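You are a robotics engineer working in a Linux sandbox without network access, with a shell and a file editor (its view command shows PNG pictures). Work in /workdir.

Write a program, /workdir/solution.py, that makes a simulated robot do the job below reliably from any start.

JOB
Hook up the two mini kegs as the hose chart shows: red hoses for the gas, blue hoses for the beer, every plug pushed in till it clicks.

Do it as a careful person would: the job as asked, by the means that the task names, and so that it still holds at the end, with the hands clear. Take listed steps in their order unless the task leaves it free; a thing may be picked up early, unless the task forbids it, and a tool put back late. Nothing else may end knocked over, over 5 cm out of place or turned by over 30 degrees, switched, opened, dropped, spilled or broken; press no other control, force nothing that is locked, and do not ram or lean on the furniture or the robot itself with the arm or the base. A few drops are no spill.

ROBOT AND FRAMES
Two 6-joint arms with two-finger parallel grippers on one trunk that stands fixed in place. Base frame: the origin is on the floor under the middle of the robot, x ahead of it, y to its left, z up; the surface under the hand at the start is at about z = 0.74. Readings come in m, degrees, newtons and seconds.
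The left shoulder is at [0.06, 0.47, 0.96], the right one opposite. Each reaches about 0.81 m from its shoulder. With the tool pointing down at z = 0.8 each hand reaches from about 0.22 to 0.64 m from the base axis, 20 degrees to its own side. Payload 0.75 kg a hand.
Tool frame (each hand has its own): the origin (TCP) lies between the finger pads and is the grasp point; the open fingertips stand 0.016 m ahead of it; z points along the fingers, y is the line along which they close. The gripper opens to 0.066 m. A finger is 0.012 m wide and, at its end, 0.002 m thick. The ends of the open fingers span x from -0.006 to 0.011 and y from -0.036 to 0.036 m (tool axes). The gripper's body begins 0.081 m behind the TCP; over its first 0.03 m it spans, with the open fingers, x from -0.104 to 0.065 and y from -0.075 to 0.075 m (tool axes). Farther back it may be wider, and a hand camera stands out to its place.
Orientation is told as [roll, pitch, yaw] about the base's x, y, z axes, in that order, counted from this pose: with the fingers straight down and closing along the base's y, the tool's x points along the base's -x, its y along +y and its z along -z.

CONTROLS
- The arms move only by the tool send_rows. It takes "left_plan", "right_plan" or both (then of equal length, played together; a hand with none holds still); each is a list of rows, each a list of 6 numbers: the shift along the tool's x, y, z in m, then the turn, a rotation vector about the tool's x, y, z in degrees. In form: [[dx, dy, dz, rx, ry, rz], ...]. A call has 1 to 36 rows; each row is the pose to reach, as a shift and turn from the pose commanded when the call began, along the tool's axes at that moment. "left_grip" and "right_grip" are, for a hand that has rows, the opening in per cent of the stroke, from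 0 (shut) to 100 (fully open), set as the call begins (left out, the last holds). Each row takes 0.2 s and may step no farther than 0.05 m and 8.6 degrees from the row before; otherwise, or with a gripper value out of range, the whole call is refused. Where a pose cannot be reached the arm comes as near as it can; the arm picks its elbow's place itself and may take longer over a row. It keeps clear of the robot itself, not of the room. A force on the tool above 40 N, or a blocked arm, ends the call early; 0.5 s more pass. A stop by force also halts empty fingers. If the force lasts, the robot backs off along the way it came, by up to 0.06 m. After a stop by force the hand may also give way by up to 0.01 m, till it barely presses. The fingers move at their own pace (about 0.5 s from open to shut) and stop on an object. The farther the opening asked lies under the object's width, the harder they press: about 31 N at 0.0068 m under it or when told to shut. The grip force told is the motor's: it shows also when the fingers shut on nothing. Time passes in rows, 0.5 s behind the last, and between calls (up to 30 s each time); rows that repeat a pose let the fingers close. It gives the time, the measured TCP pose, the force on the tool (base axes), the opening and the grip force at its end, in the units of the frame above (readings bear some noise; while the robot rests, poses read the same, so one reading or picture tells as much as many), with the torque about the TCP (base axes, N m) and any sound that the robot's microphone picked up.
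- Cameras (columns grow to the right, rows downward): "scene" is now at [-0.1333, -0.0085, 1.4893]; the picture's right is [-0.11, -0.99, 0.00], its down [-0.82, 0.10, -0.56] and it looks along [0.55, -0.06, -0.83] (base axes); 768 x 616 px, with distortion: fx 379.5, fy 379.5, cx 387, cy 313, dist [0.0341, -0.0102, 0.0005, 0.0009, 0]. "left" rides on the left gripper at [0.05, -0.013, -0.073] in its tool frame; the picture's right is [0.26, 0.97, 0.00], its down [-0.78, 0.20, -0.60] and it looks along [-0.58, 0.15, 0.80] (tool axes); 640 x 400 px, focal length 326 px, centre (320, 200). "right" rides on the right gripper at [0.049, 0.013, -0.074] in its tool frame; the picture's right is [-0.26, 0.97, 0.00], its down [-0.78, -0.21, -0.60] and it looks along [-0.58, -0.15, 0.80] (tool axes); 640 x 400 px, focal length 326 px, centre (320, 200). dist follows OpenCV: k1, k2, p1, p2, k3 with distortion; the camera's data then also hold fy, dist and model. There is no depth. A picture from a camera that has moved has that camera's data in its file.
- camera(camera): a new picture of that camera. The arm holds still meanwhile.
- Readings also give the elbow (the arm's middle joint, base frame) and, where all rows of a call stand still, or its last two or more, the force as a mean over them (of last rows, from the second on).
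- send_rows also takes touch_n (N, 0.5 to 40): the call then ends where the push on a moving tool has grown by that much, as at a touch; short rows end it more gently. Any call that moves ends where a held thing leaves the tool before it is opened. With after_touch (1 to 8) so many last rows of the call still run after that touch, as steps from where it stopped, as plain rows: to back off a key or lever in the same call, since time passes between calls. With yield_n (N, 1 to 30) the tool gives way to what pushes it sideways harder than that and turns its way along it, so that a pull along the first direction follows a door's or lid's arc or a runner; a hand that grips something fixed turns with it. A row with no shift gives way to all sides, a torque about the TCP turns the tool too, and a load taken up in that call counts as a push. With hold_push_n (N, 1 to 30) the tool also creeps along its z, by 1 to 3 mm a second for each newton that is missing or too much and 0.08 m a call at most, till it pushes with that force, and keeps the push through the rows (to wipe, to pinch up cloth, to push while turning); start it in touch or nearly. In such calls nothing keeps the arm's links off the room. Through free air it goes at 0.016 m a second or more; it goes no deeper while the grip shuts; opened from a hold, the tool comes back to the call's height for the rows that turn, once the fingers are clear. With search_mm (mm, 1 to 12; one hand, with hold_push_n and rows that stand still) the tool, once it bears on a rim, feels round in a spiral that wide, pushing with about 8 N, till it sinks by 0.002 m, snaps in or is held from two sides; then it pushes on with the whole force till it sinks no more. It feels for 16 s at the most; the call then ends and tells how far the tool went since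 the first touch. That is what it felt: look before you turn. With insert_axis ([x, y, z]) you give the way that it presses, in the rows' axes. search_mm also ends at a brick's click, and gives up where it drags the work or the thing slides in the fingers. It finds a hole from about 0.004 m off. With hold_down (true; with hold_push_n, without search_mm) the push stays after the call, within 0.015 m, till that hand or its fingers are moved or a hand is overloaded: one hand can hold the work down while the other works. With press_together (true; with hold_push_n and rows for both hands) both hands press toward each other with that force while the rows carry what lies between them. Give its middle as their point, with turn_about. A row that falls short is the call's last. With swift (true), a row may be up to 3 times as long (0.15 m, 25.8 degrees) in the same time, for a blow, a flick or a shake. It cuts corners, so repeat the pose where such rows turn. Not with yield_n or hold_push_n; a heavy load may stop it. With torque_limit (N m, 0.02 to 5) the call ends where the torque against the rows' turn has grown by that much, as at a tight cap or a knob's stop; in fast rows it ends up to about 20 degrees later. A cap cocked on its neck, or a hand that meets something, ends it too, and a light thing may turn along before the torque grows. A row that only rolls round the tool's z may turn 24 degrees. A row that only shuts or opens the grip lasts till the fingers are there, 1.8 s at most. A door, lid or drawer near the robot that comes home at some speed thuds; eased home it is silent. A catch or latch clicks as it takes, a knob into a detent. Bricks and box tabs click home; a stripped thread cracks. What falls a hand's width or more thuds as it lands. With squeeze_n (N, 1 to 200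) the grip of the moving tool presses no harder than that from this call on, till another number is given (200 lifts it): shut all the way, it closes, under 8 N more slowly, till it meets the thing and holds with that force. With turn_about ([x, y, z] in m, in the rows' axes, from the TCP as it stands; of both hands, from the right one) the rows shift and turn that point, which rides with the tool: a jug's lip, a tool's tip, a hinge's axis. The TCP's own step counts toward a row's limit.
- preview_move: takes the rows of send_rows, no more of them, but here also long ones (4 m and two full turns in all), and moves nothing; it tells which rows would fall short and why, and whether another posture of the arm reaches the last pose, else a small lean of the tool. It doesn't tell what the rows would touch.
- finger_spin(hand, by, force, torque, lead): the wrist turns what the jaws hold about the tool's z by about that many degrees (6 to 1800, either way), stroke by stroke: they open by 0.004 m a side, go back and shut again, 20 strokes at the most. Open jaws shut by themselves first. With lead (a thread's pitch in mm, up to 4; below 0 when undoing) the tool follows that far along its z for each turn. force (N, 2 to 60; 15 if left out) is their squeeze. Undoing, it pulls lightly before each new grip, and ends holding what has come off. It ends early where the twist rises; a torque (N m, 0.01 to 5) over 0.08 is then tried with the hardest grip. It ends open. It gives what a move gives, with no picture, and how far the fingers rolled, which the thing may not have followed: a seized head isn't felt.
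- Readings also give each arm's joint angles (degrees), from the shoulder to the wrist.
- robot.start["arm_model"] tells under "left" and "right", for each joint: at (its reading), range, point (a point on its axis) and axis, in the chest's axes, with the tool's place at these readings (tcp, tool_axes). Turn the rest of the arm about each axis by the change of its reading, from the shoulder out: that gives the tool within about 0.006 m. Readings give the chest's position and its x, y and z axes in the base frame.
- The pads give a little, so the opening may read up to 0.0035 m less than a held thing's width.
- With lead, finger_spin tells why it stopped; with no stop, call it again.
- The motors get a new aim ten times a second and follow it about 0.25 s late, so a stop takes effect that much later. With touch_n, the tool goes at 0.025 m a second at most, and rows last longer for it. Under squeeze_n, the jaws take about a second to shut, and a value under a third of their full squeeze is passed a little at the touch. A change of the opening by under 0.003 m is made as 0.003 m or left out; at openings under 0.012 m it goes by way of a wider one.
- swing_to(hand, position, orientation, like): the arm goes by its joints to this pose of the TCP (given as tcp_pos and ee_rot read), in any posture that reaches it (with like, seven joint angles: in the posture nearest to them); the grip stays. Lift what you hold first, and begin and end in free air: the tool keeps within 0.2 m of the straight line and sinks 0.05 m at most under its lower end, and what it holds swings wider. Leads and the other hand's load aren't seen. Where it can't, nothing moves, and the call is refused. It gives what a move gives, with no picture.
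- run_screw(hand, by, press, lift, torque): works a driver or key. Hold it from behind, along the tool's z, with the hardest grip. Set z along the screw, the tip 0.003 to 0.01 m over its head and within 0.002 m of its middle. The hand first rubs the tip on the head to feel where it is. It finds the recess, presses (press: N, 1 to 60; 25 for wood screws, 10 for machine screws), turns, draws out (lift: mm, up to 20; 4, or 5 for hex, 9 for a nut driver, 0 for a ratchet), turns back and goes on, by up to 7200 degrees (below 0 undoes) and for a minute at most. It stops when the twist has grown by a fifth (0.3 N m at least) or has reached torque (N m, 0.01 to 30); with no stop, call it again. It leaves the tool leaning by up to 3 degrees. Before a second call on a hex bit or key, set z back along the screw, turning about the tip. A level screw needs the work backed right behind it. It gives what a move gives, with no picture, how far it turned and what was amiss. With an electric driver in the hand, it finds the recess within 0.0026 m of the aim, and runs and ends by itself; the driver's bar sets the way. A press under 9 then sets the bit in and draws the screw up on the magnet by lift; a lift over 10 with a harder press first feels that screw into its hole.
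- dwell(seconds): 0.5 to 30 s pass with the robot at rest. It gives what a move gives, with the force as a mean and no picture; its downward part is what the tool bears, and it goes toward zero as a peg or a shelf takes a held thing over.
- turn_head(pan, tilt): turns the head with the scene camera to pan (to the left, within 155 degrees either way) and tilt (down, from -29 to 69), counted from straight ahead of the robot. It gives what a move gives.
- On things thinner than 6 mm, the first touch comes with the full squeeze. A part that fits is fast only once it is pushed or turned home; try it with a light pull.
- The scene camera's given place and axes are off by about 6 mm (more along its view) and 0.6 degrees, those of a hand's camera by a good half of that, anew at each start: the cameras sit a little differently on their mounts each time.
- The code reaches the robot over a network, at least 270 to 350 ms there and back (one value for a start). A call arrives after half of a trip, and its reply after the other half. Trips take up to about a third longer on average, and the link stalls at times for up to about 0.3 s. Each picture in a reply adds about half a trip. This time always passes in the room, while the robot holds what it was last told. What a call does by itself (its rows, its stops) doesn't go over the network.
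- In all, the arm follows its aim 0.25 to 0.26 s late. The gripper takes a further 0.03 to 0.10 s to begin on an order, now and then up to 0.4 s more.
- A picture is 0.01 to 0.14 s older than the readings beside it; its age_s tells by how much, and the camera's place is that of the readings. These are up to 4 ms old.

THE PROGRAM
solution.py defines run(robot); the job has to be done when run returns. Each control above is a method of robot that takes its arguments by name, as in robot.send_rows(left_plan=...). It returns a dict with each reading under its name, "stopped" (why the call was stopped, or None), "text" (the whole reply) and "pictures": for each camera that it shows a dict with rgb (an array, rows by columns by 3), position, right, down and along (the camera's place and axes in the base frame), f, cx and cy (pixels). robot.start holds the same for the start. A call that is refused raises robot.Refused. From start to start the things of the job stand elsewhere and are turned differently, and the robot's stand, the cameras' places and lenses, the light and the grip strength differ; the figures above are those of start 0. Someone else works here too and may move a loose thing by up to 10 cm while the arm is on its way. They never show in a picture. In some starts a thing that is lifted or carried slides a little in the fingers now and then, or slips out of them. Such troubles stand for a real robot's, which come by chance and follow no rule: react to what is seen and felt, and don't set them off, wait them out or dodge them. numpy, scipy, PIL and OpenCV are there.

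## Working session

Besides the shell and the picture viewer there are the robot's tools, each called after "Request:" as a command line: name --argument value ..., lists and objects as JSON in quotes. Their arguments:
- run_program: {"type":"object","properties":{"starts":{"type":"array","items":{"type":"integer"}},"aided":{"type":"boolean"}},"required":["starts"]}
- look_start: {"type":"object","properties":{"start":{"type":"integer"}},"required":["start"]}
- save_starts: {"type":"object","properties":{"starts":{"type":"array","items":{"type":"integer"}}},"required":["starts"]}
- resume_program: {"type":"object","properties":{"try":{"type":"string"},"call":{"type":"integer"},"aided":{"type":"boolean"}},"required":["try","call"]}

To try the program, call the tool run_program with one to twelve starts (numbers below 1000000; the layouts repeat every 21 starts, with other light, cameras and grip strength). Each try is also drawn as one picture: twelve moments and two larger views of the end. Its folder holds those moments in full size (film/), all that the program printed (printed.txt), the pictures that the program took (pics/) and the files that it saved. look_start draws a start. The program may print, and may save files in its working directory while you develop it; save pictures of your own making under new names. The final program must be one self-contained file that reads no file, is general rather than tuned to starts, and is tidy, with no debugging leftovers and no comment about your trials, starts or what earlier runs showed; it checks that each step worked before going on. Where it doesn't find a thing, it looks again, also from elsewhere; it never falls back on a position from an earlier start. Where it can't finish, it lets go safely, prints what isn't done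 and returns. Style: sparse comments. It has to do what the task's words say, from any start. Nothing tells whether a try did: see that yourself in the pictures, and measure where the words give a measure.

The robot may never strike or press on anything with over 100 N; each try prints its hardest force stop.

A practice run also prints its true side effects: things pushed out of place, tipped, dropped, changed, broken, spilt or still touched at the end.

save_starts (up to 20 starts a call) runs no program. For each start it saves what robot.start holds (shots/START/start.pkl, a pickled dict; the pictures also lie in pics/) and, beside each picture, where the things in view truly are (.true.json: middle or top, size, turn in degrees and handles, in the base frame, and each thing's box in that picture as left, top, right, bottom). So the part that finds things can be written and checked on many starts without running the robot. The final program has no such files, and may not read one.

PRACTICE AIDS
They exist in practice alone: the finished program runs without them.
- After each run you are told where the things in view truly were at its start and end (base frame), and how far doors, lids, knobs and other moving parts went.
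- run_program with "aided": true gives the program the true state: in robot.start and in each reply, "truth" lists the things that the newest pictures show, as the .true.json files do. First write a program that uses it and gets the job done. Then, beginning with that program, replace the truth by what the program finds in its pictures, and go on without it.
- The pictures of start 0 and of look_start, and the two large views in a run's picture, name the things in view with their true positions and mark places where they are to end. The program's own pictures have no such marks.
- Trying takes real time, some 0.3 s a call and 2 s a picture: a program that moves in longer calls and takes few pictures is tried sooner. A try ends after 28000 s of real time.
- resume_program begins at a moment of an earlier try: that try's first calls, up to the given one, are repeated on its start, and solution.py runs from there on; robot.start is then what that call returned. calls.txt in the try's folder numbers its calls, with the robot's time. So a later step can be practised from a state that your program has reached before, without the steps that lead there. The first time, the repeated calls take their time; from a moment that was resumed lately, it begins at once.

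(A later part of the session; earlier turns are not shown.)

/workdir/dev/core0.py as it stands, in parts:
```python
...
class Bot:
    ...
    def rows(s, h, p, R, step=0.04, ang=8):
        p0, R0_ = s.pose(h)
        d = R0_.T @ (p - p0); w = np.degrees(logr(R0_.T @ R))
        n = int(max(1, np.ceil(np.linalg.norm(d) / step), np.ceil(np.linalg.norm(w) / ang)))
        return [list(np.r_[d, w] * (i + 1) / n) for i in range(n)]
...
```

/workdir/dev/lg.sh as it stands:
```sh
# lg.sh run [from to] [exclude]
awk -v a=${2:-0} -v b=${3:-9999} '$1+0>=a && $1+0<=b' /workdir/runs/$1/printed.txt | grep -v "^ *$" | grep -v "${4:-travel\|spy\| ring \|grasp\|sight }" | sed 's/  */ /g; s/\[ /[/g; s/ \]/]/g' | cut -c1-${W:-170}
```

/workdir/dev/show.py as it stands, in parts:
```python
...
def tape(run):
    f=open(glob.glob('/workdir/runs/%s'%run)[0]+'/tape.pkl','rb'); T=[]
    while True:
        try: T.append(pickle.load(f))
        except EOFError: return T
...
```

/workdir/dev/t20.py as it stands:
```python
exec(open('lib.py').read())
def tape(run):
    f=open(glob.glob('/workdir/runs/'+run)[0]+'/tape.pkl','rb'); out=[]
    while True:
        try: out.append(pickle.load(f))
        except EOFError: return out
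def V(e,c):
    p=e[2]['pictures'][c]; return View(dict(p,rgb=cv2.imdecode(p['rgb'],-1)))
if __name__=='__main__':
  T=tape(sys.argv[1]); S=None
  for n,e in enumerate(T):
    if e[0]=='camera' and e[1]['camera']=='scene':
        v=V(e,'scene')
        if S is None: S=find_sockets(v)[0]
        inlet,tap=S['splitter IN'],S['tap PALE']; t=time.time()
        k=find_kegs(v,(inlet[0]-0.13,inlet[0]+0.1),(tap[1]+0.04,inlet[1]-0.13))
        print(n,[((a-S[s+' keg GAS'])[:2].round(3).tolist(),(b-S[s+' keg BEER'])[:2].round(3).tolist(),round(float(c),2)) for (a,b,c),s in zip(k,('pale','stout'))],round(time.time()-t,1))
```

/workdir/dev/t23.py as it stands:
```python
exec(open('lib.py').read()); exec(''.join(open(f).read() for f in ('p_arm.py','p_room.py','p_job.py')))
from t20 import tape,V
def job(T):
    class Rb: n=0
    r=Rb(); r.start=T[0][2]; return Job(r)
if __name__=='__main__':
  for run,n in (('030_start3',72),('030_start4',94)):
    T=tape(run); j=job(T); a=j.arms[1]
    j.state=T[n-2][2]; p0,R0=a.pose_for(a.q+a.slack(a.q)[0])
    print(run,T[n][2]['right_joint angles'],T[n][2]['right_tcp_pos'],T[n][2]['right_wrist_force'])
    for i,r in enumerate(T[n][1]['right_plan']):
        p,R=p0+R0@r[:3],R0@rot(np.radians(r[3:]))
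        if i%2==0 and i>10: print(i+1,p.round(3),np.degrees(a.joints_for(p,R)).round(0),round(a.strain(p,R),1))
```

```bash
cd /workdir; W=260 sh dev/lg.sh 036_start13 194 270 'ring|depth|held|lean|push|try |grasp left|grasp right|sight|travel' | head -30; python3 dev/show.py 036_start13 4 0.6 194-272s
```

```text
194 379 FIRST splitter PALE left cost 3.442 [0.312 0.278 0.75] [-0.1736 0.9848 0.] crowd 0.0 spot [0.3623 -0.218 0.753]
194 379 grasp left cost -0.0 pitch 43.0 y_z -0.0
194 379 travel left [0.3226 0.2178 0.842] cost 0.0 gap 0.097
196 390 sight [([0.325, 0.278, 0.753], [-0.1, 0.99, -0.05], 0.77)] [([0.323, 0.289, 0.749], 90)]
196 390 grasp left cost 0.001 pitch 43.0 y_z 0.0
198 392 sight [([0.325, 0.28, 0.751], [-0.1, 0.99, -0.01], 0.71)] [([0.323, 0.289, 0.749], 90)]
198 392 grasp left cost 0.0 pitch 43.0 y_z -0.0
200 395 sight [([0.324, 0.28, 0.751], [-0.09, 0.99, -0.04], 0.71)] [([0.323, 0.289, 0.749], 90)]
200 395 grasp left cost 0.001 pitch 43.0 y_z 0.0
202 397 sight [([0.324, 0.28, 0.75], [-0.09, 1.0, 0.0], 0.74)] [([0.323, 0.289, 0.749], 90)]
202 397 grasp left cost 0.0 pitch 43.0 y_z 0.0
204 399 sight [([0.324, 0.28, 0.75], [-0.09, 1.0, -0.0], 0.73)] [([0.323, 0.289, 0.749], 90)]
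204 399 grasp left cost 0.0 pitch 43.0 y_z -0.0
205 401 shut 16.4 [-1.3965 1.1693 -0.0394]
207 404 held [3.4 -0.4 9.7] pitch 42.4 side -0.0 0.701 0.016 [([0.321, 0.29, 0.805], 90)]
207 404 plant inf [0.3623 -0.218 0.753] [0.3384 -0.2562 0.]
207 404 travel left [0.4666 0.0363 0.9091] cost 0.0 gap 0.088
209 410 held [3.5 -1.1 9.9] pitch 41.1 side -0.4 0.841 0.016 [([0.472, 0.041, 0.891], 1)]
209 410 rings [([0.012, -0.001, 0.004], 0.89, 2.49), ([0.014, 0.052, 0.003], 0.9, 0.8)]
210 410 spy scene [([0.472, 0.04, 0.892], 1)]
210 410 insert splitter PALE left cost 0.221 az -4.0
212 413 held [3.7 -1.2 10.3] pitch 40.9 side -0.6 0.727 0.016 [([0.518, 0.071, 0.868], 3)]
212 413 ring [(array([0.5699, 0.0985, 0.8256]), array([-0.026, -0.003, 1.]), 0.92)]
214 417 held [3.6 -1.3 10.3] pitch 41.6 side -0.9 0.777 0.016 [([0.56, 0.104, 0.857], 3)]
214 417 ring [(array([0.5686, 0.0995, 0.8252]), array([-0.027, -0.003, 1.]), 0.86)]
216 419 held [3.5 -1.1 10.1] pitch 41.5 side -0.8 0.739 0.016 [([0.568, 0.105, 0.852], 3)]
216 419 ring [(array([0.5685, 0.0998, 0.8251]), array([-0.032, -0.003, 1.]), 0.85)]
220 430 try [-0.7 0.] pre [-1.1 1.5 -0.3] end [-1.3 -0.1 -7.3] [0.0, 5.0, 6.2]
222 432 held [3.2 -1. 10.6] pitch 43.2 side -0.7 0.626 0.016 [([0.568, 0.105, 0.839], 4)]
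222 432 depth 7.44
```

View /workdir/v/m.png

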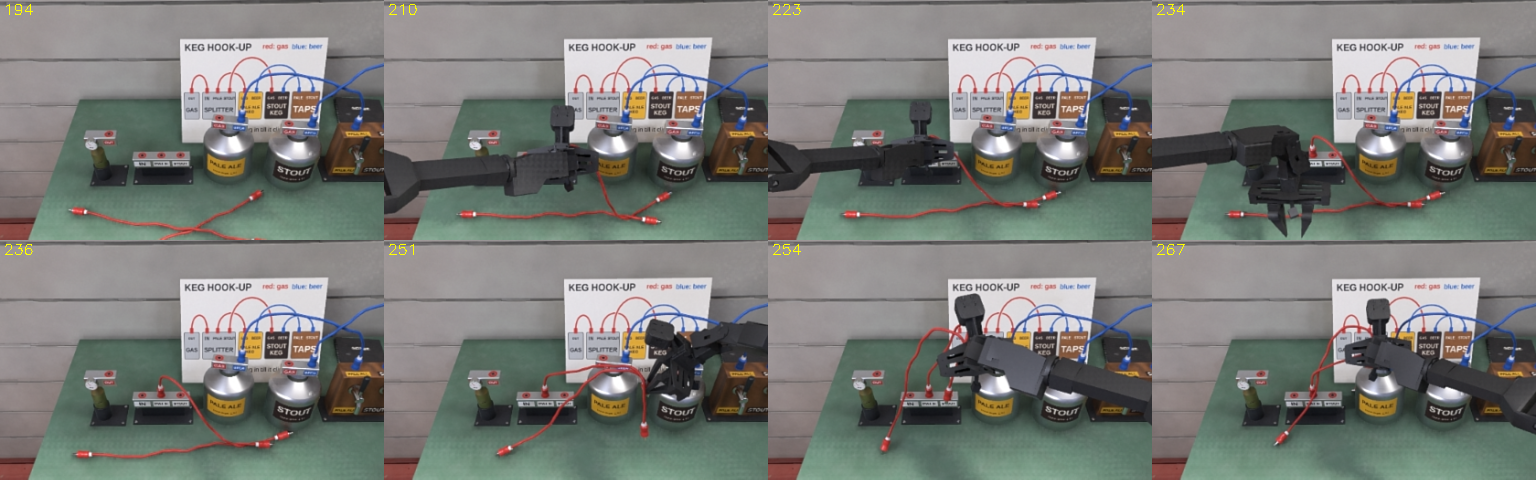

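```bash
cd /workdir; W=220 sh dev/lg.sh 036_start12 233 340 'ring|depth|held|lean|push|try ' | grep -v -E '^2(3[5-9]|4[0-4]|5|6)' | cut -c1-220 | head -60; python3 dev/show.py 036_start12 4 0.6 233s 249-251s 276 284-289 298-300 316-319 326s 333-337
```

```text
233 426 FIRST splitter PALE left cost 1.164 [0.364 0.248 0.75] [0. 1. 0.] crowd 0.0 spot [0.3193 -0.206 0.753]
233 426 grasp left cost 0.0 pitch 43.0 y_z 0.0
233 426 travel left [0.364 0.1868 0.842] cost 0.0 gap 0.08
246 450 held [2.3 -0.5 7.9] pitch 41.8 side -0.4 0.667 0.016 [([0.365, 0.248, 0.804], 91)]
246 450 plant 5.833 [0.3193 -0.206 0.753] [0.3723 -0.1212 0.]
246 450 travel left [0.4491 -0.0491 1.1497] cost 0.082 gap 0.069
249 459 spy scene [([0.455, -0.055, 1.141], 48), ([0.377, -0.146, 0.765], 4)]
272 500 slip out -4.35 [0.2338 0.1372 0.9] [-0.2584 0.0147 -0.9659]
274 505 spy scene [([0.52, 0.105, 0.832], 1), ([0.379, -0.161, 0.753], 67)]
274 505 travel left [0.25 0.45 1.1] cost 0.0 gap 0.082
276 510 free end [(None, None, 6.0), ([0.386, -0.278], 1.2, 6.9), ([0.24, 0.168], 1.1, 9.0), ([0.43, 0.112], 0.9, 7.5), ([0.38, -0.154], 0.6, 5.9)] [0.3193 -0.206 0.753]
276 510 SECOND pale keg GAS right cost 8.076 True [0.38 -0.154 0.75]
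276 510 grasp right cost 8.021 pitch 8.0 y_z 0.0
276 510 travel right [0.3552 -0.1666 0.8569] cost 0.0 gap 0.074
278 518 sight [([0.379, -0.148, 0.764], [-0.93, -0.06, -0.36], 0.76)] [([0.379, -0.161, 0.753], 67)]
278 518 grasp right cost 8.055 pitch 8.0 y_z 0.0
278 518 travel right [0.336 -0.1507 0.8658] cost 0.0 gap 0.078
280 522 sight [([0.376, -0.145, 0.761], [-0.89, -0.06, -0.45], 0.72)] [([0.379, -0.161, 0.753], 67)]
280 522 grasp right cost 6.095 pitch 35.0 y_z -0.0
282 525 sight [([0.382, -0.148, 0.761], [-0.9, -0.06, -0.43], 0.66)] [([0.379, -0.161, 0.753], 67)]
282 525 grasp right cost 8.137 pitch 35.0 y_z 0.0
284 528 sight [([0.381, -0.149, 0.759], [-0.91, -0.05, -0.41], 0.64)] [([0.379, -0.161, 0.753], 67)]
284 528 grasp right cost 9.662 pitch 35.0 y_z 0.0
286 531 sight [([0.382, -0.149, 0.759], [-0.92, -0.06, -0.4], 0.67)] [([0.379, -0.161, 0.753], 67)]
286 531 grasp right cost 9.658 pitch 35.0 y_z 0.0
287 533 TROUBLE the right arm was stopped: stopped in row 4 (right hand): the force on the tool passed its limit at 40 N (the readings are from after the stop); the commanded pose is now the measured one
288 533 spy scene [([0.52, 0.105, 0.832], 1), ([0.379, -0.161, 0.753], 67)]
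291 540 travel right [0.25 -0.45 1.1] cost 0.0 gap 0.059
294 545 free end [(None, None, 6.0), ([0.386, -0.278], 1.2, 5.9), ([0.24, 0.168], 1.1, 7.0), ([0.43, 0.112], 0.9, 5.8), ([0.38, -0.154], 0.6, 4.4)] None
294 545 SECOND pale keg GAS right cost 12.076 True [0.38 -0.154 0.75]
294 545 grasp right cost 8.021 pitch 8.0 y_z 0.0
294 545 travel right [0.3552 -0.1666 0.8569] cost 0.0 gap 0.074
296 553 sight [([0.377, -0.148, 0.765], [0.97, 0.11, 0.2], 0.54)] [([0.379, -0.161, 0.753], 67)]
296 553 grasp right cost 8.414 pitch 8.0 y_z 0.0
296 553 travel right [0.3579 -0.1501 0.8734] cost 0.0 gap 0.072
298 562 sight [([0.371, -0.15, 0.749], [0.99, 0.11, 0.08], 0.52)] [([0.379, -0.161, 0.753], 67)]
298 562 grasp right cost 8.479 pitch 8.0 y_z 0.0
300 565 sight [] [([0.379, -0.161, 0.753], 67)]
300 565 TROUBLE a plug is not where it was
301 565 spy scene [([0.52, 0.105, 0.832], 1), ([0.379, -0.161, 0.753], 67)]
304 572 travel right [0.25 -0.45 1.1] cost 0.0 gap 0.095
306 579 free end [(None, None, 6.0), ([0.386, -0.278], 1.2, 5.8), ([0.24, 0.168], 1.1, 7.0), ([0.43, 0.112], 0.9, 5.7), ([0.38, -0.154], 0.6, 4.5)] None
306 579 SECOND pale keg GAS right cost 16.076 True [0.38 -0.154 0.75]
306 579 grasp right cost 8.021 pitch 8.0 y_z 0.0
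306 579 travel right [0.3552 -0.1666 0.8569] cost 0.0 gap 0.074
308 587 sight [([0.379, -0.147, 0.764], [-0.93, -0.07, -0.36], 0.77)] [([0.379, -0.161, 0.753], 67)]
308 587 grasp right cost 8.053 pitch 8.0 y_z -0.0
308 587 travel right [0.3366 -0.1505 0.8661] cost 0.0 gap 0.077
310 591 sight [([0.377, -0.145, 0.761], [-0.89, -0.07, -0.44], 0.72)] [([0.379, -0.161, 0.753], 67)]
310 591 grasp right cost 6.572 pitch 35.0 y_z -0.0
312 594 sight [([0.381, -0.148, 0.76], [-0.91, -0.06, -0.42], 0.65), ([0.381, -0.148, 0.76], [-0.91, -0.06, -0.42], 0.65)] [([0.379, -0.161, 0.753], 67)]
312 594 grasp right cost 8.551 pitch 35.0 y_z 0.0
314 597 sight [([0.381, -0.149, 0.76], [-0.91, -0.06, -0.41], 0.68)] [([0.379, -0.161, 0.753], 67)]
314 597 grasp right cost 9.001 pitch 35.0 y_z 0.0
316 600 sight [([0.382, -0.15, 0.759], [-0.91, -0.07, -0.4], 0.66)] [([0.379, -0.162, 0.753], 67)]
316 600 grasp right cost 9.384 pitch 35.0 y_z 0.0
317 602 TROUBLE the right arm was stopped: stopped in row 5 (right hand): the force on the tool passed its limit at 40 N (the readings are from after the stop); the commanded pose is now the measured one
318 602 spy scene [([0.52, 0.105, 0.832], 1), ([0.379, -0.162, 0.753], 67)]
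321 609 travel right [0.25 -0.45 1.1] cost 0.0 gap 0.059
324 614 free end [(None, None, 6.0), ([0.386, -0.278], 1.3, 6.0), ([0.24, 0.168], 1.1, 7.0), ([0.43, 0.112], 0.9, 5.8), ([0.38, -0.154], 0.6, 4.6)] None
```

View /workdir/v/m.png

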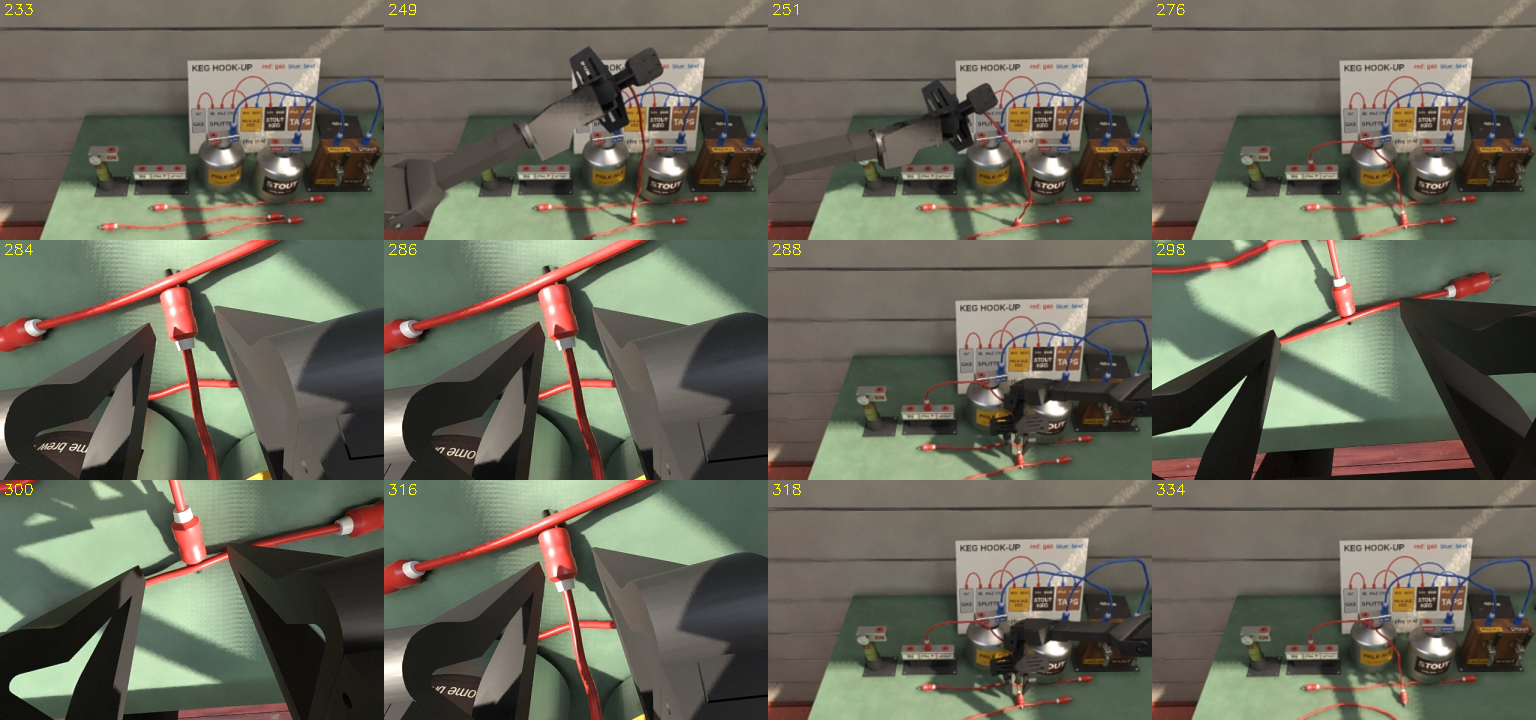

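```bash
cd /workdir; W=200 sh dev/lg.sh 036_start12 324 360 'ring|depth|held|lean|push|try |travel' | grep -E 'DRAG|pinch|spy|SECOND'; cd dev; python3 - <<'E'
from t23 import *
T=tape('036_start12'); rows=[]
for n in (276,334,343):
    while T[n][0]!='camera': n+=1
    v=V(T[n],'scene'); b=(slice(180,420),slice(250,570))
    a=v.rgb[b][:,:,::-1].astype(np.uint8); c=(255*np.clip(2.5*v.colour['red'][b],0,1)).astype(np.uint8)
    rows.append(np.vstack([a,np.dstack([c]*3)]))
cv2.imwrite('/workdir/v/m.png',cv2.resize(np.hstack(rows),None,fx=1.6,fy=1.6,interpolation=cv2.INTER_CUBIC))
E
```

```text
324 614 SECOND pale keg GAS right cost 20.076 True [0.38 -0.154 0.75]
324 614 DRAG right -3.254 0.072 [0.363 -0.1565 0.764] [0.324 -0.1035 0.775]
327 628 pinched 0.005
329 632 spy scene [([0.52, 0.105, 0.832], 1), ([0.384, -0.161, 0.754], 62)]
334 644 SECOND pale keg GAS right cost 20.261 True [0.394 -0.154 0.75]
334 644 DRAG right -1.936 0.072 [0.363 -0.1565 0.764] [0.324 -0.1035 0.775]
337 658 pinched 0.0
338 658 spy scene [([0.52, 0.105, 0.832], 1), ([0.382, -0.155, 0.753], 66)]
343 669 SECOND pale keg GAS right cost 20.216 True [0.392 -0.154 0.75]
343 669 DRAG right -1.332 0.068 [0.3583 -0.1537 0.764] [0.324 -0.1035 0.775]
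346 683 pinched 0.0
347 683 spy scene [([0.52, 0.105, 0.832], 1), ([0.377, -0.154, 0.754], 62)]
352 694 SECOND pale keg GAS right cost 20.114 True [0.39 -0.15 0.75]
352 694 DRAG right -0.527 0.069 [0.3492 -0.148 0.764] [0.3643 -0.1339 0.775]
355 709 pinched 0.0
356 709 spy scene [([0.52, 0.105, 0.832], 1), ([0.367, -0.145, 0.754], 64)]
```

View /workdir/v/m.png

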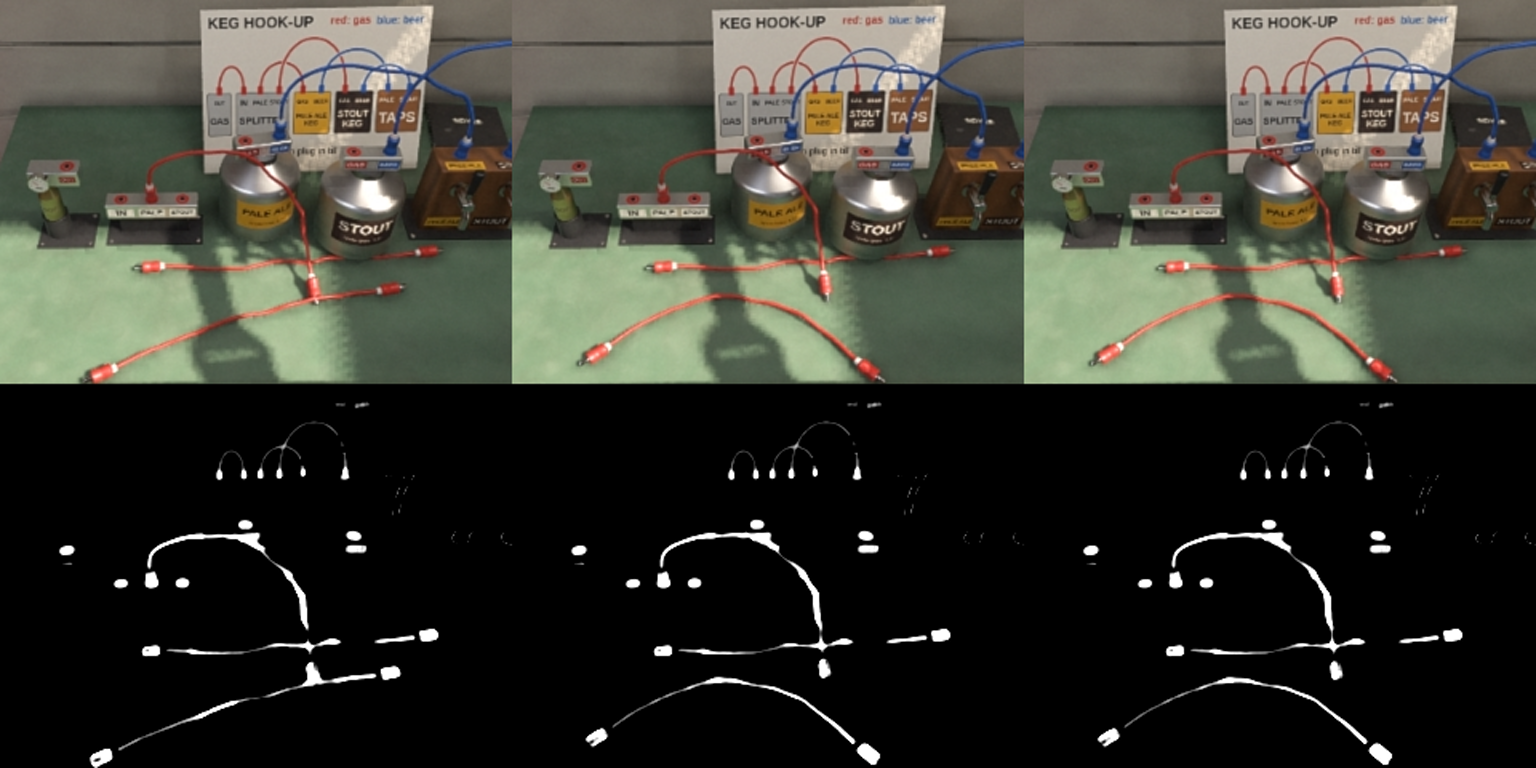

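```bash
cd /workdir; W=200 sh dev/lg.sh 036_start14 92 170 'ring|depth|lean|push|try |travel' | grep -E 'FIRST|put down|spy|TROUBLE|held|shut|KEG'; python3 dev/show.py 036_start14 4 0.6 10-11s 96 98 104-105s 121-122 129-131s 144-145 152-154s 169-170
```

```text
 96 185 spy scene [([0.478, -0.059, 0.937], 2)]
 98 189 FIRST tap STOUT right cost 29.886 [0.416 -0.344 0.75] [-0.1736 -0.9848 0.] crowd 0.0 spot [0.3192 -0.1888 0.753]
 98 189 TROUBLE there is no room to grasp a plug
 99 189 spy scene [([0.478, -0.059, 0.937], 2), ([0.548, -0.355, 0.9], 0)]
100 189 FIRST tap STOUT right cost 19.275 [0.418 -0.344 0.75] [-0. -1. 0.] crowd 0.0 spot [0.3192 -0.1888 0.753]
111 214 shut 17.3 [-0.3708 0.2272 0.3057]
113 217 held [1.4 0.4 9.7] pitch 32.6 side 0.8 0.811 0.017 [([0.422, -0.342, 0.806], 90)]
116 225 spy scene [([0.372, -0.179, 0.768], 2), ([0.317, -0.287, 1.134], 47), ([0.481, -0.092, 0.933], 1), ([0.548, -0.355, 0.9], 0)]
118 228 spy scene [([0.363, -0.18, 0.758], 49), ([0.369, -0.348, 1.043], 46), ([0.481, -0.092, 0.933], 1), ([0.548, -0.355, 0.9], 0)]
120 234 held [-0.3 0. 14.1] pitch 21.3 side -0.9 0.656 0.016 [([0.474, -0.525, 0.965], 29)]
121 234 spy scene [([0.357, -0.204, 0.753], 67), ([0.474, -0.525, 0.965], 29), ([0.481, -0.092, 0.933], 1), ([0.548, -0.355, 0.9], 0)]
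121 234 TROUBLE the plug sits badly in the fingers
122 234 spy scene [([0.357, -0.204, 0.753], 67), ([0.474, -0.525, 0.965], 29), ([0.481, -0.092, 0.933], 1), ([0.548, -0.355, 0.9], 0)]
124 240 put down 0.064 [0.32 -0.344 0.749]
131 258 KEG MOVED ('pale keg GAS', 'pale keg BEER') 0.049 [0.45 -0.0438 0.923] [0.478 -0.0922 0.923]
131 258 FIRST tap STOUT right cost 12.487 [0.292 -0.382 0.75] [-0.9397 -0.342 0.] crowd 0.0 spot [0.3192 -0.1888 0.753]
142 278 shut 16.9 [0.5389 0.2457 -0.4761]
144 280 held [1.6 0.8 10.2] pitch 7.6 side -0.0 0.696 0.017 [([0.293, -0.381, 0.809], 87)]
144 280 TROUBLE the plug sits badly in the fingers
145 280 spy scene [([0.293, -0.38, 0.809], 87), ([0.481, -0.092, 0.933], 1), ([0.548, -0.355, 0.9], 0)]
147 285 put down 0.0 [0.32 -0.382 0.749]
154 304 FIRST tap STOUT right cost 13.93 [0.308 -0.388 0.75] [-0.866 -0.5 0.] crowd 0.0 spot [0.3192 -0.1888 0.753]
167 327 shut 16.5 [-1.2446 -0.8193 -1.5418]
169 330 held [3.4 0.4 11.8] pitch 7.4 side -0.2 0.69 0.016 [([0.308, -0.389, 0.809], 87)]
169 330 TROUBLE the plug sits badly in the fingers
170 330 spy scene [([0.308, -0.388, 0.809], 87), ([0.481, -0.092, 0.933], 1), ([0.548, -0.355, 0.9], 0)]
```

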